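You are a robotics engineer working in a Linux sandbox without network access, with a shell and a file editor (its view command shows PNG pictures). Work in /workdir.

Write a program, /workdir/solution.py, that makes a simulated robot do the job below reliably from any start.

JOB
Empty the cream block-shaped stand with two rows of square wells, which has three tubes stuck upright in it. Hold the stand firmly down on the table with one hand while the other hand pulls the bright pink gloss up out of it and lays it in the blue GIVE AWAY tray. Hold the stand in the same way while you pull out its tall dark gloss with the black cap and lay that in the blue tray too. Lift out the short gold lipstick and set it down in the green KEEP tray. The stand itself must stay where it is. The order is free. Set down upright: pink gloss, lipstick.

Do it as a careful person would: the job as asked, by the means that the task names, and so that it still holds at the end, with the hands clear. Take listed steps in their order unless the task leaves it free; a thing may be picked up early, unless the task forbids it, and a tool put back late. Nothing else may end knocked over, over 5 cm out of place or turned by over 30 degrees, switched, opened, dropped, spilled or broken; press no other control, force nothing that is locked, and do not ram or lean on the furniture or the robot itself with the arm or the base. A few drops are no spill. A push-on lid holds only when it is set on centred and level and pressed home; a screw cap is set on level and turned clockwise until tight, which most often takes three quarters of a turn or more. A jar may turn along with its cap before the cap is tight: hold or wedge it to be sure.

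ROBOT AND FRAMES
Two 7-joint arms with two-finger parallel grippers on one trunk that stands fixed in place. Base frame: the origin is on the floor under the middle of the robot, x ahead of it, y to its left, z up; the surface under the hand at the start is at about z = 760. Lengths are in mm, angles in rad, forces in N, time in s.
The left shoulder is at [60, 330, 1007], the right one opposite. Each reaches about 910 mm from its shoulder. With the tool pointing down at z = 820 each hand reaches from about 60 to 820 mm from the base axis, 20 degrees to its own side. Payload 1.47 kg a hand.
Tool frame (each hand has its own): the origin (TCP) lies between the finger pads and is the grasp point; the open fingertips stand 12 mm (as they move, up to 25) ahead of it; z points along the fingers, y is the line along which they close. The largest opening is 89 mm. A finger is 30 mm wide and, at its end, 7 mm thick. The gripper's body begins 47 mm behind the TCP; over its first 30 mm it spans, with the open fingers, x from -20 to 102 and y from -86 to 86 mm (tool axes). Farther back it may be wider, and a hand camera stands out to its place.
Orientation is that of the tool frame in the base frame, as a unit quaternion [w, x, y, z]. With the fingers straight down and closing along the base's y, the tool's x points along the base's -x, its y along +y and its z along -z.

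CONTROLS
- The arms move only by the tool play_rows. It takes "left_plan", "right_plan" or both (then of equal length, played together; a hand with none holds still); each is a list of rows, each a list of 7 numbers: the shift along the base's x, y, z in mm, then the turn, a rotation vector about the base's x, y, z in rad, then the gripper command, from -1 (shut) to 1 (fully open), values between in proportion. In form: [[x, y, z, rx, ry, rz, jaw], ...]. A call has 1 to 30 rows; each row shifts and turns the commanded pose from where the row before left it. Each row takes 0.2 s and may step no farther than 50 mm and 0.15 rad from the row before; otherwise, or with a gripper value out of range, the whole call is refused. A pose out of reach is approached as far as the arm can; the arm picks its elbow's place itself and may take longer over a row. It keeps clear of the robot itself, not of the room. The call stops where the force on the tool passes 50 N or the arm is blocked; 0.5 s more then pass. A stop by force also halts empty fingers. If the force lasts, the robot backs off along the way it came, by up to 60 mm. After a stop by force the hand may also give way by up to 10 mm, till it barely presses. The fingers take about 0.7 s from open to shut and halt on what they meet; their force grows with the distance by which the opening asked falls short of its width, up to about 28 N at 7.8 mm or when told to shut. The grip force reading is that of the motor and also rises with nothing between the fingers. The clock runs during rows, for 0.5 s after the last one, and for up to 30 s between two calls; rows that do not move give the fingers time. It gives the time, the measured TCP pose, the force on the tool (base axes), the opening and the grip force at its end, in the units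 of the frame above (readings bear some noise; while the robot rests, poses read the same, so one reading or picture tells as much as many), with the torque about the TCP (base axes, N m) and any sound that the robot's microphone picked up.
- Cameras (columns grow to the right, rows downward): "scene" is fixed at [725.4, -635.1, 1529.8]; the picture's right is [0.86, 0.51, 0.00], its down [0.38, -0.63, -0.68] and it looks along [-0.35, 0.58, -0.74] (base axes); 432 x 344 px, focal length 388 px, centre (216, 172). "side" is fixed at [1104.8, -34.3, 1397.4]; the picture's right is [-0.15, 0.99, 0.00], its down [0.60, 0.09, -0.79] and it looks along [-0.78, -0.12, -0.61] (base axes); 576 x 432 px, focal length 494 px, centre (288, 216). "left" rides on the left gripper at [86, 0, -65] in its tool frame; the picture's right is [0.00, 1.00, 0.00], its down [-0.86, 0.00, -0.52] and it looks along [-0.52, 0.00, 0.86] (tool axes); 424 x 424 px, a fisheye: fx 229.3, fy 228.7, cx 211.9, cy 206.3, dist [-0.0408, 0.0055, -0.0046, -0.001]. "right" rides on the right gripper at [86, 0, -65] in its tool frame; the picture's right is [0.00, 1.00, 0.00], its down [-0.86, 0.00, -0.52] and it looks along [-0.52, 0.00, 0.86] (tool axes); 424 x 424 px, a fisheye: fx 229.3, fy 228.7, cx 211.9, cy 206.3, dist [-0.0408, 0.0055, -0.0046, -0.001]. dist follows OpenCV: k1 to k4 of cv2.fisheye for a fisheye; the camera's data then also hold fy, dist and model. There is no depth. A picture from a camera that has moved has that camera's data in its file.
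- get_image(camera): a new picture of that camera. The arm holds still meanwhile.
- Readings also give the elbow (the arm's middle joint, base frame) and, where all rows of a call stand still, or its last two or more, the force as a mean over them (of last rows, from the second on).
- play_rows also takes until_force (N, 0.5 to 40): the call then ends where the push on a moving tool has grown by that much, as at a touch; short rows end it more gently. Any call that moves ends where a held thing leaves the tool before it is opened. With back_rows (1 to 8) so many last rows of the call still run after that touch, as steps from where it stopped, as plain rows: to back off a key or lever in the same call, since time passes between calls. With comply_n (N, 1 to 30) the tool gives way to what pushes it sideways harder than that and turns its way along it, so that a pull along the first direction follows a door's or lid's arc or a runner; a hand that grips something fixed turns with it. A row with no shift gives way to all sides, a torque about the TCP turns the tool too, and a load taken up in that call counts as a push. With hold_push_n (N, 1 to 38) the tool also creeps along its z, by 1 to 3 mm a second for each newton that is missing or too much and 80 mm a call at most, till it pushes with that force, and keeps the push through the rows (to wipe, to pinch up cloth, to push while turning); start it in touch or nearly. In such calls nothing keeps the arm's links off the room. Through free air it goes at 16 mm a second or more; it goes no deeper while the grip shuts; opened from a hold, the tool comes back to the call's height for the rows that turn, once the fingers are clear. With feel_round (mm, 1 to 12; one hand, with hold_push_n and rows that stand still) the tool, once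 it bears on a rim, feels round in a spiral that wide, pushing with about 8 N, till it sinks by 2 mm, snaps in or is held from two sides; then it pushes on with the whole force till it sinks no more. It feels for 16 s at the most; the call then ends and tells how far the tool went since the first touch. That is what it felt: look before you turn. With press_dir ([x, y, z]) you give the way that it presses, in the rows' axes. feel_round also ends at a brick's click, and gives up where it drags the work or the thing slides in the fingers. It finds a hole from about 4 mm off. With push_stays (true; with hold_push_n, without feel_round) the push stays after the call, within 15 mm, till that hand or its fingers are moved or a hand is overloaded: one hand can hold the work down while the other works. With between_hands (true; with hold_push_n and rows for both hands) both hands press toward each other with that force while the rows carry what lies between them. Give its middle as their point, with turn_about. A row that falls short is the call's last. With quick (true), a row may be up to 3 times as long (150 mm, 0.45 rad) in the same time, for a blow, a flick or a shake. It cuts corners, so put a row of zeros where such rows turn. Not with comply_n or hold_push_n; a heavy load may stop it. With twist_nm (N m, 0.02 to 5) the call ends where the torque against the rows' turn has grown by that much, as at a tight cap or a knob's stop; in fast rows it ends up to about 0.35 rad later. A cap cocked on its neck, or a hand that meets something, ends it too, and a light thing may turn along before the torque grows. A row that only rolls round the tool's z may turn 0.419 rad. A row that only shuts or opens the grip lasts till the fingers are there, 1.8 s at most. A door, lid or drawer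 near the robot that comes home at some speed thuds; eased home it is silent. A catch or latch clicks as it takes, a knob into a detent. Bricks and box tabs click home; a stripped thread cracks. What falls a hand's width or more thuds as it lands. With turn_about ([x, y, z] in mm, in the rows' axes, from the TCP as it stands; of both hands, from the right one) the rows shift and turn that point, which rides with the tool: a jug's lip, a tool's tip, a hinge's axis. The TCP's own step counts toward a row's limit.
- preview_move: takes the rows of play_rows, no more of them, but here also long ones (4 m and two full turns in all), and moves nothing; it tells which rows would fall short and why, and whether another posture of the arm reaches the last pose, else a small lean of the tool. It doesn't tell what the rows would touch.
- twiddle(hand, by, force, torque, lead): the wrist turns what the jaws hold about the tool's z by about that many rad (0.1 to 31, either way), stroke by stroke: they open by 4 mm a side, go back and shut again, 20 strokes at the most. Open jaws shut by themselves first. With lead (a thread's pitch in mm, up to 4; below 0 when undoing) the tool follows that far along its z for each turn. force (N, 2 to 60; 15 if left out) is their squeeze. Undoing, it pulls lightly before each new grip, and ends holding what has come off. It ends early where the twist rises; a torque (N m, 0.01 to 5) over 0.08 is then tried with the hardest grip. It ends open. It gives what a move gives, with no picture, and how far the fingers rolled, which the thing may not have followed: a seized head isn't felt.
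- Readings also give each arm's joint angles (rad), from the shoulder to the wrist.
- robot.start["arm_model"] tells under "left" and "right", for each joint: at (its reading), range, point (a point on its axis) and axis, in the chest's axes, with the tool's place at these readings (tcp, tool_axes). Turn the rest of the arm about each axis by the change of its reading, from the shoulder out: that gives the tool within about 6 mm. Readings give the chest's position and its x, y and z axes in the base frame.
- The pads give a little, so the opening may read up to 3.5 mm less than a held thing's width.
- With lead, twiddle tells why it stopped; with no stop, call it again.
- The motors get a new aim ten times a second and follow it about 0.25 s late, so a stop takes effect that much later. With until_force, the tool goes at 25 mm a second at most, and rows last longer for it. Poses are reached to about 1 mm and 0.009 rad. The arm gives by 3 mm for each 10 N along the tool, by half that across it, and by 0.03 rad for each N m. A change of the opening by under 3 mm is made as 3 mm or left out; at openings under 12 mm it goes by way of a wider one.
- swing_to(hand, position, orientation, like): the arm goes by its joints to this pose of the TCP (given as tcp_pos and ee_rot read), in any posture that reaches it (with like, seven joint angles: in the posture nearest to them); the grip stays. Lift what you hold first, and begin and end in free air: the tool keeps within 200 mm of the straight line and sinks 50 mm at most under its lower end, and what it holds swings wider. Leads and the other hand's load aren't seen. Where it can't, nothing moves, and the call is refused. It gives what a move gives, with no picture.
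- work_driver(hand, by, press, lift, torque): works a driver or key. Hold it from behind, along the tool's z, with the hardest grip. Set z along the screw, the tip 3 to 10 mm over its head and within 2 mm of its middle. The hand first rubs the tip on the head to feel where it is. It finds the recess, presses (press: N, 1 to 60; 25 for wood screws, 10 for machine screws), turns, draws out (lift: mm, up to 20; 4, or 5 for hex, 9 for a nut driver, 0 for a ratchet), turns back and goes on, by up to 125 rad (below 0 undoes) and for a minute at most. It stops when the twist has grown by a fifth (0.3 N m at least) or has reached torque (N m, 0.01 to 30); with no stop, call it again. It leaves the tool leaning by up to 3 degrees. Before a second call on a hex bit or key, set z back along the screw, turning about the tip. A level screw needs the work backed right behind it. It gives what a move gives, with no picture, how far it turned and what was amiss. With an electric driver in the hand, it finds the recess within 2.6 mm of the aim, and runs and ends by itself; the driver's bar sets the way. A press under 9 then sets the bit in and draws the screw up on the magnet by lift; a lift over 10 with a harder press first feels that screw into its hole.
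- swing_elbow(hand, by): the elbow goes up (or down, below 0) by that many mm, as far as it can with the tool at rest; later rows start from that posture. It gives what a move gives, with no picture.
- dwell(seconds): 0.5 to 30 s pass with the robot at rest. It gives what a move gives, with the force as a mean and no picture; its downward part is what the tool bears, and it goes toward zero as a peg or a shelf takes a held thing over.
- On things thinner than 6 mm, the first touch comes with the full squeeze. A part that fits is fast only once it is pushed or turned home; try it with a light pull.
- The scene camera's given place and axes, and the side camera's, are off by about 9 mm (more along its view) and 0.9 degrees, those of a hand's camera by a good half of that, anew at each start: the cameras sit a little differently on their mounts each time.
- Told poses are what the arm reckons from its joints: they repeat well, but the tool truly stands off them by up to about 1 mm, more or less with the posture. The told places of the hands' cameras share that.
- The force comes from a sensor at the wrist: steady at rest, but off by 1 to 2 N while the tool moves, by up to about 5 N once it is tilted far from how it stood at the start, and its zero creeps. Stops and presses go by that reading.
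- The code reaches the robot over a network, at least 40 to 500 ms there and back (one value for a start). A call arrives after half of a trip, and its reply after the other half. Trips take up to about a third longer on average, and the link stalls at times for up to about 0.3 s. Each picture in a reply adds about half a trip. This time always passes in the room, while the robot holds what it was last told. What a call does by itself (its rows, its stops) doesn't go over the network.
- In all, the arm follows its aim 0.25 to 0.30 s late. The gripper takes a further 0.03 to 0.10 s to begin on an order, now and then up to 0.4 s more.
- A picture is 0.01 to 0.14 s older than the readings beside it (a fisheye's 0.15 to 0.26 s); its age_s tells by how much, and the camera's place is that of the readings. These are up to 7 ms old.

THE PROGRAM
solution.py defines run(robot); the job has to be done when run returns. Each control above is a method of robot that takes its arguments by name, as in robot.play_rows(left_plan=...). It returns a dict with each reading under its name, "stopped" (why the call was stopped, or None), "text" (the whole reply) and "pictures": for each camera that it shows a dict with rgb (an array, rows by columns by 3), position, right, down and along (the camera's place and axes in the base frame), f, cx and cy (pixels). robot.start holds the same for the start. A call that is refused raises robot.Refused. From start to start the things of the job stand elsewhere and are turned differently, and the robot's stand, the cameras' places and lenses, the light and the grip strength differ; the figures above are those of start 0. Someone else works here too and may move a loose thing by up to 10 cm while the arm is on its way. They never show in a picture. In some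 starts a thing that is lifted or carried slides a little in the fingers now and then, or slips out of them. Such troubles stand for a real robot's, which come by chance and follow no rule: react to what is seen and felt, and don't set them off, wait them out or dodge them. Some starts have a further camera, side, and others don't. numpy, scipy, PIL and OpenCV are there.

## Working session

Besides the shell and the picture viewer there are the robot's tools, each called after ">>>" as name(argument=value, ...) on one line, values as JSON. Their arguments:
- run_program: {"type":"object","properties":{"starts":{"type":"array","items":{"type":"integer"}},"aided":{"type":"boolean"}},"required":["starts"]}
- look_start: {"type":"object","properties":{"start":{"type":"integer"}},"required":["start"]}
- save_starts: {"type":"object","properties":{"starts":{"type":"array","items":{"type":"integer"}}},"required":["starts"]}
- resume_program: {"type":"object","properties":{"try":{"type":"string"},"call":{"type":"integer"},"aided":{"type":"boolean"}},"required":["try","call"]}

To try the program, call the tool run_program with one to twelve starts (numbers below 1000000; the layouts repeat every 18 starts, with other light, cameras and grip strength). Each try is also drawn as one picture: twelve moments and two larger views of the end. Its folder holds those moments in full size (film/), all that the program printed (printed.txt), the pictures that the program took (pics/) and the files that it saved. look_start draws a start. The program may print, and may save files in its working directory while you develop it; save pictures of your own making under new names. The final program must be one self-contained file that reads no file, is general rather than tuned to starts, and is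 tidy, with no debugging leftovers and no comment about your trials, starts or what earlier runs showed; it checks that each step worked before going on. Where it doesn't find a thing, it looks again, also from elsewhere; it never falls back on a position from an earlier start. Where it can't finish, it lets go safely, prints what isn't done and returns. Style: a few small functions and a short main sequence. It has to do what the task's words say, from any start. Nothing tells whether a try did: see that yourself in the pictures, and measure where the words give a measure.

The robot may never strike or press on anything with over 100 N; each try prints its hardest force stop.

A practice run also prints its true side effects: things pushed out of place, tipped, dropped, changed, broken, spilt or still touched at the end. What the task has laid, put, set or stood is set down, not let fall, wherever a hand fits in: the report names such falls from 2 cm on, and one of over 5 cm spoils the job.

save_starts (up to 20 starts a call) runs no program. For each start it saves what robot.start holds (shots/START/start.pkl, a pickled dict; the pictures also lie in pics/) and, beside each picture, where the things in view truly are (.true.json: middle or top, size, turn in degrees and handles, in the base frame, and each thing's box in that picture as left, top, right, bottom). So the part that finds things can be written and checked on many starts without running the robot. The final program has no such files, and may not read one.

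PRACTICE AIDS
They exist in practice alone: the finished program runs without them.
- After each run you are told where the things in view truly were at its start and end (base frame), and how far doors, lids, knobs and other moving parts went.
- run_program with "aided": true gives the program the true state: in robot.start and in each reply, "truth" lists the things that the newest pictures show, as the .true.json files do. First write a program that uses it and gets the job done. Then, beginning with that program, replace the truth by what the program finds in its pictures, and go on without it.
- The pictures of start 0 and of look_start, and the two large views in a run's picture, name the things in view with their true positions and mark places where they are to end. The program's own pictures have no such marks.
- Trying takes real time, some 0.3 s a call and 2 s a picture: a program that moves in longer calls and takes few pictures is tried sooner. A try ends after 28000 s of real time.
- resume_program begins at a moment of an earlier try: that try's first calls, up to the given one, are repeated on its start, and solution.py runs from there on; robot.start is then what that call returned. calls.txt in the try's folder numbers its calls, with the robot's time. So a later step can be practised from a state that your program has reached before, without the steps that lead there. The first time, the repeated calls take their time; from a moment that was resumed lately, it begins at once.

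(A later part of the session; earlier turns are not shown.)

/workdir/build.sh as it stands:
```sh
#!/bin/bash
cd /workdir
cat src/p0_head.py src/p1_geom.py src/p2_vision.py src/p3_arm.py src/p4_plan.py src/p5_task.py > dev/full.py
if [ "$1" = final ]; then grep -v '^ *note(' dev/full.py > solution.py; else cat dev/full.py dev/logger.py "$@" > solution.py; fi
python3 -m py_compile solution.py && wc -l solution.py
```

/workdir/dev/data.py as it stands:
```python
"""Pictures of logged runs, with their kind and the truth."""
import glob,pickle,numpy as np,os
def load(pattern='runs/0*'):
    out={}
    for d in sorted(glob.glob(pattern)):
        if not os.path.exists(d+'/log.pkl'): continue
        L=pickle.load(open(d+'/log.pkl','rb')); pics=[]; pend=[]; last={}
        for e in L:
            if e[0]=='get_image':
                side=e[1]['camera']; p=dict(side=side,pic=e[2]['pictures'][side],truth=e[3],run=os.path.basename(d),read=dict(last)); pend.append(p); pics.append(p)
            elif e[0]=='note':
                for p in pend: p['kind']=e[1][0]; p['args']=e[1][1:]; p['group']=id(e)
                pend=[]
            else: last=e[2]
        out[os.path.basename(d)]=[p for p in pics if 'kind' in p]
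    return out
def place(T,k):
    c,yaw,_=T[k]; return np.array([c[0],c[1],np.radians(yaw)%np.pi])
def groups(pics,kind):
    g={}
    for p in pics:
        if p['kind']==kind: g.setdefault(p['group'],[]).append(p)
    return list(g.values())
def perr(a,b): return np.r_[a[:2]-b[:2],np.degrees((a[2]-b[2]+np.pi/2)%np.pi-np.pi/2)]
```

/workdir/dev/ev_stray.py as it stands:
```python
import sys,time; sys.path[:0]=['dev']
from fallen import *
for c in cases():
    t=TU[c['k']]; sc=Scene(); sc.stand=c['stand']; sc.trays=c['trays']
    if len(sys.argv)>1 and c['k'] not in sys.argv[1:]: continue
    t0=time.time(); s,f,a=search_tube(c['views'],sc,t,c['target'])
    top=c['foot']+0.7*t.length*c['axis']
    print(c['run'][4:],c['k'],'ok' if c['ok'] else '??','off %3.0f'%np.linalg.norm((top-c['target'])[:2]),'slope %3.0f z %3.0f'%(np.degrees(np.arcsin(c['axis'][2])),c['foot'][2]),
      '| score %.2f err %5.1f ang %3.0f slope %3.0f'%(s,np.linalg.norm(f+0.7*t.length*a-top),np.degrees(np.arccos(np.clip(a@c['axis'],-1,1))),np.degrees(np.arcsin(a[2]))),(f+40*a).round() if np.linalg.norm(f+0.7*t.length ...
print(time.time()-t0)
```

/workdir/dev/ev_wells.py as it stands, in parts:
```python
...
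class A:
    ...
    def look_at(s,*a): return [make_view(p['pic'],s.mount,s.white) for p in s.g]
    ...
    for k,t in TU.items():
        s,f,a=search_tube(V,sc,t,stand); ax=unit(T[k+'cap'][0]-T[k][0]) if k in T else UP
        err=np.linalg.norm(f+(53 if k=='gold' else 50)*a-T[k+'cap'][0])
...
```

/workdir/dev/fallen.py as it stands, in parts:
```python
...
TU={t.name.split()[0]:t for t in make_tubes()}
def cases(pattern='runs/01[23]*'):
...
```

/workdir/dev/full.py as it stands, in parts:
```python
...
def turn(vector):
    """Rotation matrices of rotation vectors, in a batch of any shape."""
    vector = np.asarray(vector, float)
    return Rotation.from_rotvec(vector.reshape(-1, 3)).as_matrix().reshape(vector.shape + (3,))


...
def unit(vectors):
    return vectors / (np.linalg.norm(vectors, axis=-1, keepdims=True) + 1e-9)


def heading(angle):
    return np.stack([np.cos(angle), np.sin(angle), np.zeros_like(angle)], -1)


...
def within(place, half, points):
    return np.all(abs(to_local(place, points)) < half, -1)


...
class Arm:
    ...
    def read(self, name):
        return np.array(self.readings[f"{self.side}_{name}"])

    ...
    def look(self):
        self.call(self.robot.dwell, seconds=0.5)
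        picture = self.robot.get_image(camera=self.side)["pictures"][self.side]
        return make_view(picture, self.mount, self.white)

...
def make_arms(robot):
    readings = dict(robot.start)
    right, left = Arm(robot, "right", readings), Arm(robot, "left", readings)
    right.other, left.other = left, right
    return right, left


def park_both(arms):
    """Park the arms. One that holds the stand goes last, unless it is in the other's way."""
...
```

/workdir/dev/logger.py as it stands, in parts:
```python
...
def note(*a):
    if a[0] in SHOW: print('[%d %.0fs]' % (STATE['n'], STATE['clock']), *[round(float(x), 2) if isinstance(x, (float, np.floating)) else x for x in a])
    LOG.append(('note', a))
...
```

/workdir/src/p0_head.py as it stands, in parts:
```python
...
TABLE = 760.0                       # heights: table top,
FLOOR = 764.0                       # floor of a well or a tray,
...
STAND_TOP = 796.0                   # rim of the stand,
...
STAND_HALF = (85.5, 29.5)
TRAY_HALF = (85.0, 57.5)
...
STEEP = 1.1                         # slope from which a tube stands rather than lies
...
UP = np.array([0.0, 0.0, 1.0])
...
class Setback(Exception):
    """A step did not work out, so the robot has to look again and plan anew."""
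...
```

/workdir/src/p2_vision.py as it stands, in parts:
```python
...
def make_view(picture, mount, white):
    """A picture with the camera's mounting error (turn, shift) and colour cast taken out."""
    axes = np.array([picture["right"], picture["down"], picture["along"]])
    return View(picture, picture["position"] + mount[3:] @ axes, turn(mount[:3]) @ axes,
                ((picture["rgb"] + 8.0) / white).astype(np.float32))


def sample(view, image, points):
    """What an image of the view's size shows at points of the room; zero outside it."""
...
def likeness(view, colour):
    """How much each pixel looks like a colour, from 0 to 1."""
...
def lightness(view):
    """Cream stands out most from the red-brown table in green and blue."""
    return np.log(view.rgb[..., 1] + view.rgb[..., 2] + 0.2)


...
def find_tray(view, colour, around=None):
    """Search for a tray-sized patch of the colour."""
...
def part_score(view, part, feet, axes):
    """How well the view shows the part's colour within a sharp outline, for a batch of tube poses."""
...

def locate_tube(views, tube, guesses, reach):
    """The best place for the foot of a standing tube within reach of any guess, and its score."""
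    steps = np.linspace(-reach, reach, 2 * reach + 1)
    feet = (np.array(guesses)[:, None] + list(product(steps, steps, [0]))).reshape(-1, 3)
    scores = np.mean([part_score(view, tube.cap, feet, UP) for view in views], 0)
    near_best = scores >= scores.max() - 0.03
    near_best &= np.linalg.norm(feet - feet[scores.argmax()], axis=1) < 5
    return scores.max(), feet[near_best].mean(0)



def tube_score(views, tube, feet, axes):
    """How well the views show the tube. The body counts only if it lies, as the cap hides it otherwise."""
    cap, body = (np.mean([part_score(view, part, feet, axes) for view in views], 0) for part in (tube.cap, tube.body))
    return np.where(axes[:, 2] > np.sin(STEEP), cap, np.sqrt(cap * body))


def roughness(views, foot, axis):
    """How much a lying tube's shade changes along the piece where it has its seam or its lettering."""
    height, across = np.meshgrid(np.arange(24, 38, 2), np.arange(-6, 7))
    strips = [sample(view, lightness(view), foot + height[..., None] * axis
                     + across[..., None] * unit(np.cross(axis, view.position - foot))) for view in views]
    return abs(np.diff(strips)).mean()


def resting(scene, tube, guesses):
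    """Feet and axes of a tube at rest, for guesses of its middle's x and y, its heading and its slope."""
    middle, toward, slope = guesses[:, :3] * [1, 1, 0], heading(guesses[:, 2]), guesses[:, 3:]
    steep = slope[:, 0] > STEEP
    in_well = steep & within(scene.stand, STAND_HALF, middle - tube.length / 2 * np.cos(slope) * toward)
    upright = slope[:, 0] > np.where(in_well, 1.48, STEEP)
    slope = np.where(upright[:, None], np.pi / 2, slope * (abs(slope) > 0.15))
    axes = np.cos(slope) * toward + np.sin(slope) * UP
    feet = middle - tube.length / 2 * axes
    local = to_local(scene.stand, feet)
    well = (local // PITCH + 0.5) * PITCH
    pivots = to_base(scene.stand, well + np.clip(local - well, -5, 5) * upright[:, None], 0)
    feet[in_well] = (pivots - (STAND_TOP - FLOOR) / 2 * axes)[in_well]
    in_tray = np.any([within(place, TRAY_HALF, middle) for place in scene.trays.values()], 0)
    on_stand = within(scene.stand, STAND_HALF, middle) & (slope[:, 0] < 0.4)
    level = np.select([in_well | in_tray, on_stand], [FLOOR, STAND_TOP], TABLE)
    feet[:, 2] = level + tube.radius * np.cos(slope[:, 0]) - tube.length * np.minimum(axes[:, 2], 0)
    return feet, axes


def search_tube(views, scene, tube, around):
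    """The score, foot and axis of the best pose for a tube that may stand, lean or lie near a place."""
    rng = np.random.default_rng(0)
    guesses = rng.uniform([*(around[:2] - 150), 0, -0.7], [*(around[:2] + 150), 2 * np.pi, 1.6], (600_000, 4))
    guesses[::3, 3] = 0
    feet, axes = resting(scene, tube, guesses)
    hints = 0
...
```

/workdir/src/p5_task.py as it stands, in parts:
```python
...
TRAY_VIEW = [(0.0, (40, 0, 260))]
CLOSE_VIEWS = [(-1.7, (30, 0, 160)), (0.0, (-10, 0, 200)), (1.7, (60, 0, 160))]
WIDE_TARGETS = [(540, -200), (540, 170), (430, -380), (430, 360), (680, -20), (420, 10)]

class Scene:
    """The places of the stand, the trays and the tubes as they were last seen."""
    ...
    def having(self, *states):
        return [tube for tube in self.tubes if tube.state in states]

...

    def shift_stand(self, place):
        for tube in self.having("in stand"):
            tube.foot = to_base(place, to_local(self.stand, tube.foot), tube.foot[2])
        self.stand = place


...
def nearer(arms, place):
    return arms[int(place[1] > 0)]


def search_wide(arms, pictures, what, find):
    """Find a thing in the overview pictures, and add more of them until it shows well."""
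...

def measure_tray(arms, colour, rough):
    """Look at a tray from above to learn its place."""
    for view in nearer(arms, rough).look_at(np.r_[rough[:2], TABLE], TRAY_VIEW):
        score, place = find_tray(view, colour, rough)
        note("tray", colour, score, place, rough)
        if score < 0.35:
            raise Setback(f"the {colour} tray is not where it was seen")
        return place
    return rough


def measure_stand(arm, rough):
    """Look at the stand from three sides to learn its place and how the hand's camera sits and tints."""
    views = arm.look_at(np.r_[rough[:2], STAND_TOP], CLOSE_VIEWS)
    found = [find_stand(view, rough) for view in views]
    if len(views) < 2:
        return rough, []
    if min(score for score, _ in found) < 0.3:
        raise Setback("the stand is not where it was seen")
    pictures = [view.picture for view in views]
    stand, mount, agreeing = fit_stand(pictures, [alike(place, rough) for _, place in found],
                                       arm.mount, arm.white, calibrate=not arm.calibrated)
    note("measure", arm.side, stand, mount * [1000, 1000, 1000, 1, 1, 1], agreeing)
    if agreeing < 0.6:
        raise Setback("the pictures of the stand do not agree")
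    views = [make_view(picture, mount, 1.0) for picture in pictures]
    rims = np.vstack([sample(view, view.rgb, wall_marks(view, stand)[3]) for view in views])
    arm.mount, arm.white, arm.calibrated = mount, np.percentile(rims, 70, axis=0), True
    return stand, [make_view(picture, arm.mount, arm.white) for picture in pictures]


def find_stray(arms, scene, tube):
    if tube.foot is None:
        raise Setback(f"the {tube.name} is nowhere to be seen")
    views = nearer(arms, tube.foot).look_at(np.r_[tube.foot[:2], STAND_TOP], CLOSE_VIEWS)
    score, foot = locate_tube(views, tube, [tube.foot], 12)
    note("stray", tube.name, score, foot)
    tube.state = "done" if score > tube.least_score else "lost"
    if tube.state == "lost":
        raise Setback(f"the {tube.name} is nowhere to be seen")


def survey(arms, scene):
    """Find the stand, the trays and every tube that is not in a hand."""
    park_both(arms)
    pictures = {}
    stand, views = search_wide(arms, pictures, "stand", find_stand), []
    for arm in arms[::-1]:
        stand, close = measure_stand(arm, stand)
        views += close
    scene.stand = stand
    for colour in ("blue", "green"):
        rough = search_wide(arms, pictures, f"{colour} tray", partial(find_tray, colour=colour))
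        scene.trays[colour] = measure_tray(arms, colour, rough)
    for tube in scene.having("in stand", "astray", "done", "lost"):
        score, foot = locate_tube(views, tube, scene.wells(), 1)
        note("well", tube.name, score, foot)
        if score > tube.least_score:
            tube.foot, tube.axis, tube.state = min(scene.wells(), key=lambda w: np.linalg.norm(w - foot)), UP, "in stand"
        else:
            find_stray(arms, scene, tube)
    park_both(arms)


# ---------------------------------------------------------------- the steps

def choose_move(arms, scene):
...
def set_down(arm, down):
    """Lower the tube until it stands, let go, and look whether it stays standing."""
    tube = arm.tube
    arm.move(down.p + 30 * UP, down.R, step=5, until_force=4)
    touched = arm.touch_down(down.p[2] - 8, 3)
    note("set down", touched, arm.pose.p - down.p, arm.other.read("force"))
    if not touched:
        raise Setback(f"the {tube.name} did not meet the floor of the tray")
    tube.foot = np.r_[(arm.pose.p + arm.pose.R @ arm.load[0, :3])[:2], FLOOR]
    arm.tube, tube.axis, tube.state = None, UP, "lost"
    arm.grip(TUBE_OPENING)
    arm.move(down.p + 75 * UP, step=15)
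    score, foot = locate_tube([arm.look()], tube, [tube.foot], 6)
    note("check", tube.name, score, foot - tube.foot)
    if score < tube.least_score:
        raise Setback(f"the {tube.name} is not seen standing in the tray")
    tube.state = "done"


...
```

```bash
cd /workdir; python3 - <<'E'
p='src/p2_vision.py'; s=open(p).read()
a=s.index('def locate_tube(')
s=s[:a]+'''def tube_score(views, tube, feet, axes):
    """How well the views show the tube. Its body counts only where it lies, for else the cap hides it."""
    cap, body = (np.mean([part_score(view, part, feet, axes) for view in views], 0)
                 for part in (tube.cap, tube.body))
    return np.where(axes[:, 2] > np.sin(STEEP), cap, np.sqrt(cap * body))


def seen_standing(view, tube):
    """Whether a tube stands upright about where it is thought to."""
    feet = tube.foot + list(product(range(-7, 8), range(-7, 8), [0]))
    note("check", tube.name, part_score(view, tube.cap, feet, UP).max())
    return part_score(view, tube.cap, feet, UP).max() > tube.least_score


def search_wells(views, scene, tube):
    """The score, foot and axis of the best pose for a tube that stands or leans in one of the wells."""
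    tilts = [np.zeros(3), *(tilt * heading(azimuth) for tilt, azimuth in product(
        np.radians([5, 10, 15, 19, 23]), np.radians(range(0, 360, 15))))]
    wells, axes = map(np.array, zip(*product(scene.wells(), turn(tilts) @ UP)))
    feet = wells + (STAND_TOP - FLOOR) / 2 * (UP - axes)
    scores = tube_score(views, tube, feet, axes) * np.where(axes[:, 2] < 1, 0.88, 1)
    return scores.max(), feet[scores.argmax()], axes[scores.argmax()]


def resting(scene, tube, guesses):
    """Feet and axes of a tube at rest, for guesses of its middle's x and y, its heading and its slope."""
    middle, slope = guesses[:, :3] * [1, 1, 0], guesses[:, 3]
    on_stand = within(scene.stand, STAND_HALF, middle)
    in_tray = np.any([within(place, TRAY_HALF, middle) for place in scene.trays.values()], 0)
    slope = np.where(slope > STEEP, np.pi / 2 * ~on_stand, slope * (abs(slope) > 0.15))
    axes = np.cos(slope)[:, None] * heading(guesses[:, 2]) + np.outer(np.sin(slope), UP)
    level = np.select([on_stand & (slope == 0), on_stand | in_tray], [STAND_TOP, FLOOR], TABLE)
    middle[:, 2] = level + tube.radius * np.cos(slope) + tube.length / 2 * abs(axes[:, 2])
    return middle - tube.length / 2 * axes, axes


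def roughness(views, foot, axis):
    """How much a lying lipstick's shade changes along the piece where it should have its seam."""
    height, across = np.meshgrid(np.arange(24, 38, 2), np.arange(-6, 7))
    strips = [sample(view, lightness(view), foot + height[..., None] * axis
                     + across[..., None] * unit(np.cross(axis, view.position - foot))) for view in views]
    return abs(np.diff(strips)).mean()


def search_around(views, scene, tube, place, reach):
    """The score, foot and axis of the best pose for a tube that stands, leans or lies near a place."""
    rng = np.random.default_rng(0)
    guesses = rng.uniform([*(place[:2] - reach), 0, -0.9], [*(place[:2] + reach), 2 * np.pi, 1.2], (600_000, 4))
    guesses[::3, 3] = 0
    feet, axes = resting(scene, tube, guesses)
    hints = 0
    for view in views:
        like = likeness(view, tube.cap.colour)
        blobs = np.sqrt((cv2.GaussianBlur(like, (0, 0), 2) - cv2.GaussianBlur(like, (0, 0), 12)).clip(0))
        for height in (tube.cap.seam + 6, tube.cap.end - 6):
            hints += sample(view, blobs, (feet + height * axes).reshape(1000, -1, 3)).ravel()
    guesses = guesses[np.argsort(-hints)[:20_000]]
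    for spread in (3, 3, 2, 2, 1.5, 1, 0.5):
        scores = tube_score(views, tube, *resting(scene, tube, guesses))
        best = guesses[np.argsort(-scores)[:200]]
        guesses = np.vstack([best, np.repeat(best, 14, 0) + rng.normal(0, spread, (2800, 4)) / [1, 1, 30, 30]])
    (foot,), (axis,) = resting(scene, tube, best[:1])
    if axis[2] < 1 and tube.cap.colour == tube.body.colour:
        foot, axis = max((foot, axis), (foot + tube.length * axis, -axis), key=lambda pose: roughness(views, *pose))
    return scores.max(), foot, axis
'''
open(p,'w').write(s)

p='src/p5_task.py'; s=open(p).read()
a=s.index('def measure_tray('); b=s.index('def measure_stand(')
s=s[:a]+'''def measure_tray(arms, scene, colour, rough):
    """Look at a tray from above to learn its place and whether its tubes still stand in it."""
    scene.trays[colour] = rough
    for view in nearer(arms, rough).look_at(np.r_[rough[:2], TABLE], TRAY_VIEW):
        score, scene.trays[colour] = find_tray(view, colour, rough)
        note("tray", colour, score, scene.trays[colour], rough)
        if score < 0.35:
            raise Setback(f"the {colour} tray is not where it was seen")
        for tube in scene.having("done"):
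            if tube.tray == colour and not (scene.in_tray(tube) and seen_standing(view, tube)):
                tube.state = "lost"


'''+s[b:]
a=s.index('def find_stray('); b=s.index('def survey(')
s=s[:a]+'''def find_stray(arms, scene, tube):
    """Search the table for a tube, outward from where it was last, and take a closer look at any find."""
    last = scene.stand[:2] if tube.foot is None else tube.foot[:2]
    for place in sorted([last, *np.array(SEARCH_TARGETS)], key=lambda place: np.linalg.norm(place - last)):
        for lookers, reach, share in (([nearer(arms, place)], 150, 0.8), (arms, 50, 1.0)):
            views = [view for arm in lookers for view in arm.look_at(np.r_[place, STAND_TOP], CLOSE_VIEWS)]
            score, foot, axis = search_around(views, scene, tube, place, reach) if views else (0, None, None)
            note("stray", tube.name, place, score, foot, axis)
            if score < share * tube.least_score:
                break
            place = (foot + tube.length / 2 * axis)[:2]
        else:
            tube.foot, tube.axis = foot, axis
            tube.state = "done" if axis[2] == 1 and scene.in_tray(tube) else "astray"
            return
    print(f"The {tube.name} is nowhere to be seen.")


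'''+s[b:]
a=s.index('        rough = search_wide(arms, pictures, f"{colour} tray"'); b=s.index('# ---------------------------------------------------------------- the steps')
s=s[:a]+'''        rough = search_wide(arms, pictures, f"{colour} tray", partial(find_tray, colour=colour))
        measure_tray(arms, scene, colour, rough)
    for tube in scene.having("in stand", "astray", "lost"):
        score, foot, axis = search_wells(views, scene, tube)
        note("well", tube.name, score, foot, axis)
        tube.state = "lost"
        if score > tube.least_score:
            tube.foot, tube.axis, tube.state = foot, axis, "in stand"
        else:
            find_stray(arms, scene, tube)
    park_both(arms)


'''+s[b:]
s=s.replace('''    def shift_stand(''','''    def in_tray(self, tube):
        return within(self.trays[tube.tray], np.subtract(TRAY_HALF, 5), tube.foot)

    def shift_stand(''')
s=s.replace("WIDE_TARGETS = [","SEARCH_TARGETS = list(product((430, 650), (-420, -210, 0, 210, 420)))\nWIDE_TARGETS = [")
s=s.replace('''    score, foot = locate_tube([arm.look()], tube, [tube.foot], 6)
    note("check", tube.name, score, foot - tube.foot)
    if score < tube.least_score:
''','''    if not seen_standing(arm.look(), tube):
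''')
open(p,'w').write(s)
E
cat > dev/scan.py <<'E'


SHOW = ('well',)
def _run(robot):
    arms, scene = make_arms(robot), Scene()
    survey(arms, scene)
    for arm in arms:
        for place in [(650, -420), (650, -210), (650, 0), (650, 210), (730, -230), (760, -120), (740, 90)]:
            if place[1] * arm.outward < -250: continue
            if arm.look_at(np.r_[place, STAND_TOP], CLOSE_VIEWS):
                note('scan', np.array(place), {a.side: (a.mount, a.white) for a in arms}, scene.stand, dict(scene.trays))
E
./build.sh dev/scan.py
sed -i 's/search_tube(V,sc,t,stand)/search_wells(V,sc,t)/' dev/ev_wells.py; sed -i "s/search_tube(c\['views'\],sc,t,c\['target'\])/search_around(c['views'],sc,t,c['target'],150)/; s/    t0=time.time(); s,f,a/    if c['axis'][2]>.9 and within(c['stand'],STAND_HALF,c['foot']): continue\n    t0=time.time(); s,f,a/" dev/ev_stray.py
export OMP_NUM_THREADS=1; (python3 dev/ev_wells.py 'runs/011_start2*';python3 dev/ev_wells.py 'runs/011_start3*'; python3 dev/ev_wells.py 'runs/010_start1[4-7]')  | sort -k2,2 -s | sed 's/ WELL//g'
```

```text
1088 solution.py
22 0 6 gold 0.63 err   0 tilt  0/ 0 | dark 0.87 err   2 tilt  0/ 0 | pink 0.82 err   2 tilt  0/ 0
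23 0 6 gold 0.43 err   0 tilt  0/ 0 | dark 0.89 err   2 tilt  0/ 0 | pink 0.86 err   2 tilt  0/ 0
24 0 6 gold 0.44 err   1 tilt  0/ 0 | dark 0.89 err   1 tilt  0/ 0 | pink 0.75 err   2 tilt  0/ 0
25 0 6 gold 0.35 err   0 tilt  0/ 0 | dark 0.83 err   1 tilt  0/ 0 | pink 0.95 err   2 tilt  0/ 0
26 0 6 gold 0.65 err   0 tilt  0/ 0 | dark 0.80 err   1 tilt  0/ 0 | pink 0.85 err   2 tilt  0/ 0
27 0 6 gold 0.59 err   1 tilt  0/ 0 | dark 0.79 err   1 tilt  0/ 0 | pink 0.98 err   2 tilt  0/ 0
28 0 6 gold 0.61 err   0 tilt  0/ 0 | dark 0.85 err   1 tilt  0/ 0 | pink 0.83 err   2 tilt  0/ 0
29 0 6 gold 0.59 err   0 tilt  0/ 0 | dark 0.78 err   1 tilt  0/ 0 | pink 0.93 err   2 tilt  0/ 0
30 0 6 gold 0.62 err   1 tilt  0/ 0 | dark 0.79 err   1 tilt  0/ 0 | pink 0.96 err   2 tilt  0/ 0
31 0 6 gold 0.66 err   0 tilt  0/ 0 | dark 0.87 err   1 tilt  0/ 0 | pink 0.84 err   2 tilt  0/ 0
32 0 6 gold 0.71 err   1 tilt  0/ 0 | dark 0.92 err   2 tilt  0/ 0 | pink 0.89 err   3 tilt  0/ 0
33 0 6 gold 0.51 err   1 tilt  0/ 0 | dark 0.88 err   1 tilt  0/ 0 | pink 0.70 err   2 tilt  0/ 0
14 0 6 gold 0.64 err   2 tilt  0/ 0 | dark 0.76 err   2 tilt  0/ 0 | pink 0.82 err   2 tilt  0/ 0
15 0 6 gold 0.49 err   1 tilt  0/ 0 | dark 0.86 err   2 tilt  0/ 0 | pink 0.69 err   3 tilt  0/ 0
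16 0 6 gold 0.56 err   1 tilt  0/ 0 | dark 0.85 err   1 tilt  0/ 0 | pink 0.80 err   2 tilt  0/ 0
17 0 6 gold 0.59 err   1 tilt  0/ 0 | dark 0.86 err   1 tilt  0/ 0 | pink 0.75 err   2 tilt  0/ 0
22 2 6 gold 0.02 err 165 tilt 23/ 0 | dark 0.56 err 354 tilt 15/ 0 | pink 0.00 err 308 tilt  0/ 0
23 2 6 gold 0.03 err 126 tilt 15/ 0 | dark 0.55 err 413 tilt 10/ 0 | pink 0.00 err 377 tilt 23/ 0
24 2 6 gold 0.10 err 148 tilt 15/ 0 | dark 0.56 err 438 tilt 10/ 0 | pink 0.00 err 477 tilt 23/ 0
25 2 6 gold 0.02 err 201 tilt 23/ 0 | dark 0.46 err 424 tilt 15/ 0 | pink 0.03 err 337 tilt 23/ 0
26 2 6 gold 0.03 err 194 tilt  5/ 0 | dark 0.53 err 521 tilt 10/ 0 | pink 0.00 err 395 tilt  0/ 0
27 2 6 gold 0.05 err 280 tilt 15/ 0 | dark 0.55 err 491 tilt  5/ 0 | pink 0.00 err 506 tilt  0/ 0
28 2 6 gold 0.02 err 129 tilt 19/ 0 | dark 0.56 err 186 tilt  5/ 0 | pink 0.00 err 189 tilt  0/ 0
29 2 6 gold 0.01 err 283 tilt 10/ 0 | dark 0.70 err   3 tilt 19/19 | pink 0.92 err   2 tilt  0/ 0
30 2 6 gold 0.03 err 291 tilt 23/ 0 | dark 0.53 err 472 tilt 10/ 0 | pink 0.00 err 437 tilt  0/ 0
31 2 6 gold 0.07 err 255 tilt  5/ 0 | dark 0.51 err 200 tilt  5/ 0 | pink 0.00 err 101 tilt  0/ 0
32 2 6 gold 0.02 err 178 tilt 23/ 0 | dark 0.92 err   2 tilt  0/ 0 | pink 0.02 err 296 tilt 23/ 0
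33 2 6 gold 0.03 err 118 tilt 10/ 0 | dark 0.56 err 274 tilt 10/ 0 | pink 0.00 err 214 tilt  0/ 0
14 2 6 gold 0.08 err 179 tilt 15/ 0 | dark 0.77 err   2 tilt  0/ 0 | pink 0.01 err 303 tilt 23/ 0
17 2 6 gold 0.02 err 295 tilt 19/ 0 | dark 0.50 err 366 tilt 10/ 0 | pink 0.76 err   2 tilt  0/ 0
```

>>> run_program(starts=[3,10,12], aided=true)

```text
start 3: the program ran to its end; ended at 341 s after 222 calls; force stops 0; side effects: none; picture: runs/014_start3/film.png
truly, at the start (base frame, mm): lipstick stand middle [454.0, -116.0, 778.0], turned -14.0 degrees; fuchsia lip gloss middle [525.0, -120.0, 794.0], turned 31.0 degrees; give away tray top [460.0, -289.0, 764.0], turned -164.0 degrees; berry lip gloss middle [390.0, -85.0, 796.0], turned -44.0 degrees; scarlet lipstick middle [383.0, -112.0, 779.0], turned -34.0 degrees; keep tray top [615.0, -70.0, 764.0], turned -90.0 degrees; berry lip gloss wand middle [390.0, -85.0, 815.0], turned -44.0 degrees; scarlet lipstick cap middle [383.0, -112.0, 817.0], turned -34.0 degrees; fuchsia lip gloss wand middle [525.0, -120.0, 812.0], turned 31.0 degrees; glass of water middle [600.0, -600.0, 806.0], turned -90.0 degrees; give away tray middle [460.0, -289.0, 774.0], turned -164.0 degrees; makeup brush middle [660.0, -490.0, 776.0], turned -10.0 degrees; nude lip gloss wand middle [631.0, -234.0, 767.0], turned -174.0 degrees; keep tray middle [615.0, -70.0, 774.0], turned -90.0 degrees; nude lip gloss middle [629.0, -215.0, 767.0], turned -174.0 degrees; peach mini lip gloss middle [690.0, 113.0, 767.0], turned -39.0 degrees
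truly, at the end (base frame, mm): lipstick stand middle [454.0, -116.0, 778.0], turned -14.0 degrees; fuchsia lip gloss middle [525.0, -120.0, 794.0], turned 31.0 degrees; give away tray top [460.0, -289.0, 764.0], turned -164.0 degrees; berry lip gloss middle [390.0, -85.0, 796.0], turned -44.0 degrees; keep tray top [615.0, -70.0, 764.0], turned -90.0 degrees; pearl lip oil middle [736.0, 58.0, 769.0], turned -40.0 degrees; plum lip gloss middle [727.0, 88.0, 767.0], turned -40.0 degrees; pink mini lip gloss middle [701.0, 103.0, 766.0], turned -39.0 degrees; peach mini lip gloss middle [690.0, 113.0, 767.0], turned -39.0 degrees; dusty rose lip gloss middle [719.0, 103.0, 767.0], turned -40.0 degrees; slim lilac lip gloss middle [741.0, 86.0, 765.0], turned -41.0 degrees; pearl lip oil wand middle [744.0, 68.0, 769.0], turned -40.0 degrees; pink mini lip gloss wand middle [709.0, 113.0, 766.0], turned -39.0 degrees; peach mini lip gloss wand middle [700.0, 125.0, 767.0], turned -39.0 degrees; plum lip gloss wand middle [738.0, 101.0, 767.0], turned -40.0 degrees; slim lilac lip gloss wand middle [747.0, 92.0, 765.0], turned -41.0 degrees
truly, parts that move: spray button slides from 0 (shut) to 6 (open) mm: -0 at the start, -0 to -0 on the way, -0 at the end; digital scale tare button slides from 0 (shut) to 2 (open) mm: -0 at the start, -0 to -0 on the way, -0 at the end
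[42 72s] well gold lipstick 0.46 [ 380.39 -112.48  764.  ] [0. 0. 1.]
[42 72s] well dark gloss 0.73 [387.11 -85.29 764.  ] [0. 0. 1.]
[42 72s] well pink gloss 0.84 [ 523.02 -118.88  764.  ] [0. 0. 1.]
cpu 13

start 10: the program ran to its end; ended at 455 s after 222 calls; force stops 0; side effects: none; picture: runs/014_start10/film.png
truly, at the start (base frame, mm): lipstick stand middle [520.0, -76.0, 778.0], turned 100.0 degrees; fuchsia lip gloss middle [494.0, -10.0, 794.0], turned 145.0 degrees; give away tray top [398.0, -223.0, 764.0], turned -91.0 degrees; berry lip gloss middle [519.0, -147.0, 796.0], turned 70.0 degrees; keep tray top [665.0, -120.0, 764.0], turned -90.0 degrees; fuchsia lip gloss wand middle [494.0, -10.0, 812.0], turned 145.0 degrees; give away tray middle [398.0, -223.0, 774.0], turned -91.0 degrees; berry lip gloss wand middle [519.0, -147.0, 815.0], turned 70.0 degrees; scarlet lipstick cap middle [546.0, -142.0, 817.0], turned 80.0 degrees; peach mini lip gloss middle [740.0, 63.0, 767.0], turned -39.0 degrees; pink mini lip gloss middle [751.0, 53.0, 766.0], turned -39.0 degrees; peach mini lip gloss wand middle [750.0, 75.0, 767.0], turned -39.0 degrees; keep tray middle [665.0, -120.0, 774.0], turned -90.0 degrees; pink mini lip gloss wand middle [759.0, 63.0, 766.0], turned -39.0 degrees; dusty rose lip gloss middle [769.0, 53.0, 767.0], turned -40.0 degrees; plum lip gloss middle [777.0, 38.0, 767.0], turned -40.0 degrees
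truly, at the end (base frame, mm): lipstick stand middle [520.0, -76.0, 778.0], turned 100.0 degrees; fuchsia lip gloss middle [494.0, -10.0, 794.0], turned 145.0 degrees; give away tray top [398.0, -223.0, 764.0], turned -91.0 degrees; berry lip gloss middle [519.0, -147.0, 796.0], turned 70.0 degrees; scarlet lipstick middle [546.0, -142.0, 779.0], turned 80.0 degrees; keep tray top [665.0, -120.0, 764.0], turned -90.0 degrees; peach mini lip gloss middle [740.0, 63.0, 767.0], turned -39.0 degrees; pink mini lip gloss middle [751.0, 53.0, 766.0], turned -39.0 degrees; peach mini lip gloss wand middle [750.0, 75.0, 767.0], turned -39.0 degrees; dusty rose lip gloss middle [769.0, 53.0, 767.0], turned -40.0 degrees; pink mini lip gloss wand middle [759.0, 63.0, 766.0], turned -39.0 degrees; plum lip gloss middle [777.0, 38.0, 767.0], turned -40.0 degrees; pearl lip oil middle [786.0, 8.0, 769.0], turned -40.0 degrees; slim lilac lip gloss middle [791.0, 36.0, 765.0], turned -41.0 degrees; dusty rose lip gloss wand middle [780.0, 66.0, 767.0], turned -40.0 degrees; plum lip gloss wand middle [788.0, 51.0, 767.0], turned -40.0 degrees
truly, parts that move: spray button slides from 0 (shut) to 6 (open) mm: -0 at the start, -0 to -0 on the way, -0 at the end
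[42 92s] well gold lipstick 0.55 [ 546.25 -143.41  764.  ] [0. 0. 1.]
[42 92s] well dark gloss 0.84 [ 518.7  -148.42  764.  ] [0. 0. 1.]
[42 92s] well pink gloss 0.87 [493.66 -10.68 764.  ] [0. 0. 1.]
cpu 13

start 12: the program ran to its end; ended at 356 s after 222 calls; force stops 0; side effects: none; picture: runs/014_start12/film.png
truly, at the start (base frame, mm): lipstick stand middle [416.0, 220.0, 778.0], turned 8.0 degrees; fuchsia lip gloss middle [483.0, 244.0, 794.0], turned 53.0 degrees; give away tray top [507.0, -238.0, 764.0], turned -16.0 degrees; berry lip gloss middle [345.0, 224.0, 796.0], turned -22.0 degrees; keep tray top [615.0, -20.0, 764.0], turned -90.0 degrees; berry lip gloss wand middle [345.0, 224.0, 815.0], turned -22.0 degrees; fuchsia lip gloss wand middle [483.0, 244.0, 812.0], turned 53.0 degrees; scarlet lipstick cap middle [349.0, 196.0, 817.0], turned -12.0 degrees; give away tray middle [507.0, -238.0, 774.0], turned -16.0 degrees; peach mini lip gloss middle [690.0, 163.0, 767.0], turned -39.0 degrees; pink mini lip gloss middle [701.0, 153.0, 766.0], turned -39.0 degrees; peach mini lip gloss wand middle [700.0, 175.0, 767.0], turned -39.0 degrees; keep tray middle [615.0, -20.0, 774.0], turned -90.0 degrees; pink mini lip gloss wand middle [709.0, 163.0, 766.0], turned -39.0 degrees; dusty rose lip gloss middle [719.0, 153.0, 767.0], turned -40.0 degrees; nude lip gloss middle [629.0, -165.0, 767.0], turned -174.0 degrees
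truly, at the end (base frame, mm): lipstick stand middle [416.0, 220.0, 778.0], turned 8.0 degrees; fuchsia lip gloss middle [483.0, 244.0, 794.0], turned 53.0 degrees; give away tray top [507.0, -238.0, 764.0], turned -16.0 degrees; berry lip gloss middle [345.0, 224.0, 796.0], turned -22.0 degrees; keep tray top [615.0, -20.0, 764.0], turned -90.0 degrees; pearl lip oil middle [736.0, 108.0, 769.0], turned -40.0 degrees; slim cherry lipstick cap middle [738.0, -1.0, 766.0], turned -22.0 degrees; keep tray middle [615.0, -20.0, 774.0], turned -90.0 degrees; plum lip gloss middle [727.0, 138.0, 767.0], turned -40.0 degrees; slim cherry lipstick middle [720.0, -46.0, 766.0], turned -22.0 degrees; pink mini lip gloss middle [701.0, 153.0, 766.0], turned -39.0 degrees; slim lilac lip gloss middle [741.0, 136.0, 765.0], turned -41.0 degrees; pearl lip oil wand middle [744.0, 118.0, 769.0], turned -40.0 degrees; dusty rose lip gloss middle [719.0, 153.0, 767.0], turned -40.0 degrees; peach mini lip gloss middle [690.0, 163.0, 767.0], turned -39.0 degrees; pink mini lip gloss wand middle [709.0, 163.0, 766.0], turned -39.0 degrees
truly, parts that move: spray button slides from 0 (shut) to 6 (open) mm: -0 at the start, -0 to -0 on the way, -0 at the end; digital scale tare button slides from 0 (shut) to 2 (open) mm: -0 at the start, -0 to -0 on the way, -0 at the end
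[42 76s] well gold lipstick 0.38 [347.12 196.85 764.  ] [0. 0. 1.]
[42 76s] well dark gloss 0.77 [343.42 224.6  764.  ] [0. 0. 1.]
[42 76s] well pink gloss 0.98 [482.19 243.1  764.  ] [0. 0. 1.]
cpu 13
```

```bash
cd /workdir; cat > dev/ev_scan.py <<'E'
import sys,time; sys.path[:0]=['dev']
from fallen import *
for run,pics in load('runs/014*').items():
    if run[9:] not in sys.argv[1:]: continue
    for g in groups(pics,'scan'):
        target,cal,stand,trays=g[0]['args']; sc=Scene(); sc.stand=stand; sc.trays=trays
        views=[make_view(p['pic'],*cal[p['side']]) for p in g]; row=[]
        for k,t in TU.items():
            s,f,a=search_around(views,sc,t,target,150); m=f+45*a
            row.append('%s %.2f %4.0f %4.0f sl %3.0f%s'%(k,s,m[0],m[1],np.degrees(np.arcsin(a[2])),'*' if within(stand,np.add(STAND_HALF,30),m) else ' '))
        print(run[9:],g[0]['side'][0],len(g),target,' | '.join(row),flush=True)
E
export OMP_NUM_THREADS=1; python3 dev/ev_scan.py 3 > /tmp/g.txt 2>&1 & python3 dev/ev_scan.py 10 12 > /tmp/d.txt 2>&1; wait; cat /tmp/g.txt /tmp/d.txt; python3 - <<'E'
import sys; sys.path[:0]=['dev']
from fallen import *
pics=load('runs/014_start3')['014_start3']; G=groups(pics,'scan')
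ims=[g[1]['pic']['rgb'][60:330,77:347,::-1] for g in G if tuple(g[0]['args'][0]) in((730,-230),(740,90),(760,-120))][:3]
cv2.imwrite('v/a.png',cv2.resize(np.hstack(ims),None,fx=1.5,fy=1.5,interpolation=cv2.INTER_CUBIC))
E
```

```text
3 r 3 [ 650 -420] gold 0.50  689 -491 sl -71  | dark 0.45  705 -482 sl  90  | pink 0.01  564 -304 sl  59 
3 r 3 [ 650 -210] gold 0.26  771 -191 sl -59  | dark 0.66  594 -145 sl  90  | pink 0.49  526 -124 sl -47*
3 r 3 [650   0] gold 0.26  763 -154 sl  47  | dark 0.74  517  -97 sl  90* | pink 0.63  501 -140 sl -59*
3 r 3 [650 210] gold 0.02  646   73 sl -21  | dark 0.66  722  116 sl -39  | pink 0.46  700  123 sl -61 
3 r 3 [ 730 -230] gold 0.09  777 -181 sl -66  | dark 0.60  606 -163 sl  90  | pink 0.12  557 -145 sl  90*
3 r 3 [ 760 -120] gold 0.24  632  -53 sl  58  | dark 0.56  768 -208 sl  31  | pink 0.08  710   16 sl  90 
3 r 3 [740  90] gold 0.15  728  -30 sl  56  | dark 0.68  707  115 sl -51  | pink 0.53  709  111 sl -61 
3 l 3 [ 650 -210] gold 0.13  513 -238 sl -58  | dark 0.68  502 -134 sl -58* | pink 0.50  504 -112 sl  63*
3 l 3 [650   0] gold 0.28  759 -159 sl  45  | dark 0.63  731   93 sl -54  | pink 0.39  710  102 sl -59 
3 l 3 [650 210] gold 0.03  528  351 sl  90  | dark 0.55  722  105 sl -36  | pink 0.30  706  132 sl -70 
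3 l 3 [ 730 -230] gold 0.11  759 -177 sl  49  | dark 0.53  577 -136 sl  90  | pink 0.03  752 -207 sl  51 
3 l 3 [ 760 -120] gold 0.23  774 -178 sl -58  | dark 0.52  770 -212 sl  35  | pink 0.09  691   45 sl  90 
3 l 3 [740  90] gold 0.25  737  -33 sl  42  | dark 0.59  732  101 sl -53  | pink 0.40  708  117 sl -72 
10 r 3 [ 650 -420] gold 0.44  740 -538 sl -53  | dark 0.54  808 -287 sl  90  | pink 0.13  804 -293 sl -49 
10 r 3 [ 650 -210] gold 0.59  523 -132 sl -57* | dark 0.60  576 -153 sl  90* | pink 0.11  517 -145 sl -50*
10 r 3 [650   0] gold 0.63  534 -160 sl -46* | dark 0.73  549  -23 sl  90* | pink 0.65  483  -13 sl  62*
10 r 3 [650 210] gold 0.02  692   86 sl  63  | dark 0.46  737   90 sl -66  | pink 0.25  754   88 sl -57 
10 r 3 [ 730 -230] gold 0.23  562 -143 sl  90* | dark 0.56  590 -166 sl  90* | pink 0.03  564 -178 sl  90*
10 r 3 [ 760 -120] gold 0.18  815 -233 sl  47  | dark 0.57  785   29 sl -39  | pink 0.44  759   45 sl -42 
10 r 3 [740  90] gold 0.07  697  -65 sl  90  | dark 0.66  751   70 sl -58  | pink 0.46  756   64 sl -60 
10 l 3 [ 650 -210] gold 0.56  537 -141 sl  69* | dark 0.47  624 -192 sl  90  | pink 0.02  536  -52 sl  62*
10 l 3 [650   0] gold 0.43  541 -150 sl -53* | dark 0.79  546  -32 sl  90* | pink 0.62  485  -12 sl  63*
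10 l 3 [650 210] gold 0.09  805   67 sl  62  | dark 0.62  752   90 sl -68  | pink 0.30  759   88 sl -54 
10 l 3 [ 730 -230] gold 0.23  805 -227 sl  46  | dark 0.47  672 -191 sl  90  | pink 0.00  771 -299 sl   0 
10 l 3 [ 760 -120] gold 0.26  808 -215 sl  47  | dark 0.50  821 -259 sl  21  | pink 0.34  761   50 sl -50 
10 l 3 [740  90] gold 0.08  777  -51 sl  90  | dark 0.56  775   54 sl -40  | pink 0.34  758   66 sl -66 
12 r 3 [ 650 -420] gold 0.47  689 -445 sl -68  | dark 0.51  627 -514 sl  90  | pink 0.00  691 -489 sl   0 
12 r 3 [ 650 -210] gold 0.20  574 -260 sl  62  | dark 0.52  766 -160 sl -32  | pink 0.00  691 -279 sl   0 
12 r 3 [650   0] gold 0.20  756 -109 sl  50  | dark 0.62  701  149 sl -41  | pink 0.50  709  150 sl -47 
12 r 3 [650 210] gold 0.21  610   56 sl -60  | dark 0.66  695  172 sl -58  | pink 0.41  700  166 sl -62 
12 r 3 [ 730 -230] gold 0.08  795 -126 sl -59  | dark 0.56  767 -167 sl -40  | pink 0.00  771 -299 sl   0 
12 r 3 [ 760 -120] gold 0.19  608   -6 sl -56  | dark 0.49  766 -158 sl -49  | pink 0.06  712   51 sl  90 
12 r 3 [740  90] gold 0.15  731   -0 sl -60  | dark 0.64  709  160 sl -43  | pink 0.49  712  153 sl -50 
12 l 3 [ 650 -210] gold 0.27  763 -133 sl -42  | dark 0.48  580 -108 sl  90  | pink 0.00  506 -174 sl  52 
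12 l 3 [650   0] gold 0.21  752 -115 sl  52  | dark 0.51  768 -161 sl  32  | pink 0.36  705  145 sl -56 
12 l 3 [650 210] gold 0.06  652   54 sl -63  | dark 0.53  502  214 sl  90* | pink 0.48  498  240 sl  90*
12 l 3 [ 730 -230] gold 0.20  767 -131 sl -46  | dark 0.49  764 -163 sl -24  | pink 0.00  771 -299 sl   0 
12 l 3 [ 760 -120] gold 0.20  763 -130 sl  55  | dark 0.44  770 -163 sl  37  | pink 0.00  734 -160 sl -12 
12 l 3 [740  90] gold 0.10  760  -47 sl  90  | dark 0.60  710  158 sl -61  | pink 0.47  706  159 sl -63 
```

View /workdir/v/a.png

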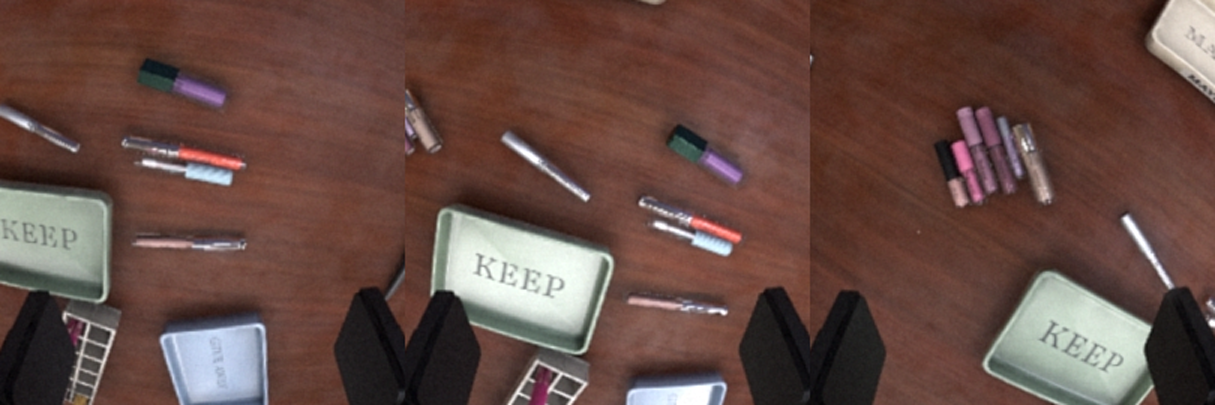

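```bash
cd /workdir; python3 - <<'E'
p='src/p2_vision.py'; s=open(p).read()
a=s.index('def resting('); b=s.index('def roughness(')
s=s[:a]+'''def resting(scene, tube, guesses):
    """Feet and axes of a tube at rest, for guesses of its middle's x and y, its heading and its slope.

    It stands if it is steep, leans if it crosses the wall of a tray or the stand, and else lies flat.
    """
    middle, toward, slope = guesses[:, :3] * [1, 1, 0], heading(guesses[:, 2]), guesses[:, 3]
    points = middle + np.multiply.outer([0, -1, 1], (tube.length / 2 * np.cos(slope) + 5)[:, None] * toward)
    over = np.array([within(scene.stand, STAND_HALF, points),
                     *(within(place, TRAY_HALF, points) for place in scene.trays.values())])
    leaning = (over[:, 1] != over[:, 2]).any(0) & (abs(slope) > 0.15) & (abs(slope) < STEEP)
    slope = np.select([leaning, (slope > STEEP) & ~over[0, 0]], [slope, np.pi / 2], 0)
    axes = np.cos(slope)[:, None] * toward + np.outer(np.sin(slope), UP)
    level = np.select([over[0, 0] & ~leaning, over[1:, 0].any(0)], [STAND_TOP, FLOOR], TABLE)
    middle[:, 2] = level + tube.radius * np.cos(slope) + tube.length / 2 * abs(axes[:, 2])
    return middle - tube.length / 2 * axes, axes


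'''+s[b:]
open(p,'w').write(s)
E
./build.sh >/dev/null
cat > dev/ev_scan.py <<'E'
import sys,time; sys.path[:0]=['dev']
from fallen import *
def body(views,t,f,a): return max(part_score(v,t.body,f[None],a)[0] for v in views)
for run,pics in load('runs/014*').items():
    if run[9:] not in sys.argv[1:]: continue
    S={}
    for g in groups(pics,'scan'):
        target,cal,stand,trays=g[0]['args']; S.setdefault(tuple(target),[]).extend(make_view(p['pic'],*cal[p['side']]) for p in g)
    for target,views in S.items():
        sc=Scene(); sc.stand=stand; sc.trays=trays; row=[]
        for k,t in TU.items():
            s,f,a=search_around(views,sc,t,np.array(target),150); m=f+45*a
            row.append('%s %.2f b%.2f %4.0f %4.0f sl %3.0f%s'%(k,s,body(views,t,f,a),m[0],m[1],np.degrees(np.arcsin(a[2])),'*' if within(stand,np.add(STAND_HALF,30),m) else ' '))
        print(run[9:],len(views),np.array(target),' | '.join(row),flush=True)
if 'true' in sys.argv:
  for c in cases():
    t=TU[c['k']]
    if c['ok'] and c['axis'][2]>.99 and np.linalg.norm((c['foot']-c['target'])[:2])<70: print(c['k'],'%.2f b%.2f'%(tube_score(c['views'],t,c['foot'][None],UP[None])[0],body(c['views'],t,c['foot'],UP)),'well' if within(c['stand'],STAND_HALF,c['foot']) else '',end='; ')
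E
export OMP_NUM_THREADS=1; python3 dev/ev_scan.py 3 true > /tmp/g.txt 2>&1 & python3 dev/ev_scan.py 10 12 > /tmp/d.txt 2>&1; wait; cat /tmp/d.txt /tmp/g.txt
```

```text
10 3 [ 650 -420] gold 0.18 b0.00  720 -515 sl  90  | dark 0.55 b0.17  808 -287 sl  90  | pink 0.02 b0.12  799 -283 sl   0 
10 6 [ 650 -210] gold 0.35 b0.73  527 -135 sl  54* | dark 0.45 b0.00  568 -134 sl  90* | pink 0.05 b0.55  526 -151 sl  53*
10 6 [650   0] gold 0.50 b0.75  536 -159 sl -49* | dark 0.63 b0.00  548  -53 sl  90* | pink 0.48 b0.77  482  -10 sl -61*
10 6 [650 210] gold 0.01 b0.00  769  357 sl  90  | dark 0.35 b0.73  790   51 sl   0  | pink 0.12 b0.96  766   75 sl   0 
10 6 [ 730 -230] gold 0.09 b0.20  799 -236 sl   0  | dark 0.41 b0.00  643 -172 sl  90  | pink 0.02 b0.00  564 -178 sl  90*
10 6 [ 760 -120] gold 0.08 b0.37  838 -209 sl   0  | dark 0.45 b0.76  766   36 sl   0  | pink 0.14 b0.23  767   41 sl   0 
10 6 [740  90] gold 0.04 b0.06  677  -26 sl  -0  | dark 0.50 b0.84  792   44 sl   0  | pink 0.17 b0.21  750   51 sl   0 
12 3 [ 650 -420] gold 0.25 b0.33  683 -429 sl  90  | dark 0.51 b0.00  627 -514 sl  90  | pink 0.00 b0.00  691 -489 sl   0 
12 6 [ 650 -210] gold 0.08 b0.03  749 -143 sl  90  | dark 0.35 b0.44  748 -165 sl   0  | pink 0.00 b0.08  561 -192 sl   0 
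12 6 [650   0] gold 0.07 b0.18  746 -135 sl   0  | dark 0.47 b0.78  737  138 sl   0  | pink 0.18 b0.33  704  158 sl   0 
12 6 [650 210] gold 0.10 b0.56  611   56 sl -59  | dark 0.49 b0.90  738  142 sl   0  | pink 0.37 b0.05  498  240 sl  90*
12 6 [ 730 -230] gold 0.17 b0.00  687 -385 sl  90  | dark 0.40 b0.24  774 -171 sl   0  | pink 0.00 b0.00  771 -299 sl   0 
12 6 [ 760 -120] gold 0.06 b0.01  759 -113 sl  90  | dark 0.36 b0.00  612  -95 sl  90  | pink 0.01 b0.00  716   43 sl  90 
12 6 [740  90] gold 0.06 b0.16  737  -14 sl  -0  | dark 0.45 b0.76  735  138 sl   0  | pink 0.22 b0.89  721  169 sl   0 
3 3 [ 650 -420] gold 0.32 b0.10  679 -477 sl  90  | dark 0.45 b0.00  705 -482 sl  90  | pink 0.01 b0.22  555 -301 sl -53 
3 6 [ 650 -210] gold 0.12 b0.24  482 -245 sl  90  | dark 0.50 b0.94  536 -127 sl -54* | pink 0.39 b1.00  505 -104 sl  63*
3 6 [650   0] gold 0.10 b0.00  738 -128 sl  90  | dark 0.54 b0.00  525  -93 sl  90* | pink 0.44 b0.85  498 -138 sl  49*
3 6 [650 210] gold 0.02 b0.01  643   57 sl  90  | dark 0.47 b0.89  739   96 sl   0  | pink 0.16 b0.21  698  101 sl   0 
3 6 [ 730 -230] gold 0.03 b0.10  788 -147 sl   0  | dark 0.37 b0.00  606 -163 sl  90  | pink 0.07 b0.00  556 -145 sl  90*
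3 6 [ 760 -120] gold 0.10 b0.06  639  -74 sl  90  | dark 0.43 b0.00  619 -134 sl  90  | pink 0.04 b0.00  710   16 sl  90 
3 6 [740  90] gold 0.15 b0.28  726  -56 sl  -0  | dark 0.52 b0.86  723   90 sl   0  | pink 0.19 b0.22  697  101 sl   0 
dark 0.91 b0.00 well; dark 0.94 b0.01 well; pink 0.73 b0.88 well; pink 0.74 b0.92 well; dark 0.61 b0.14 ; dark 0.66 b0.07 ; pink 0.71 b0.83 ; pink 0.71 b0.89 ; gold 0.54 b0.32 well; gold 0.58 b0.67 well; dark 0.87 b0.00 well; dark 0.89 b0.01 well; pink 0.87 b0.87 well; pink 0.83 b0.77 well; dark 0.88 b0.01 well; dark 0.92 b0.02 well; gold 0.64 b0.54 well; gold 0.65 b0.99 well; pink 0.61 b0.63 ; pink 0.64 b0.62 ; dark 0.76 b0.00 well; dark 0.82 b0.00 well; gold 0.42 b0.05 well; gold 0.50 b0.05 well; dark 0.87 b0.10 well; dark 0.83 b0.09 well; gold 0.65 b0.18 well; gold 0.56 b0.39 well; pink 0.88 b1.00 ; pink 0.98 b0.92 ; dark 0.90 b0.00 well; dark 0.92 b0.01 well; gold 0.49 b0.07 ; gold 0.66 b0.91 ; dark 0.58 b0.49 ; dark 0.76 b0.29 ; 
```

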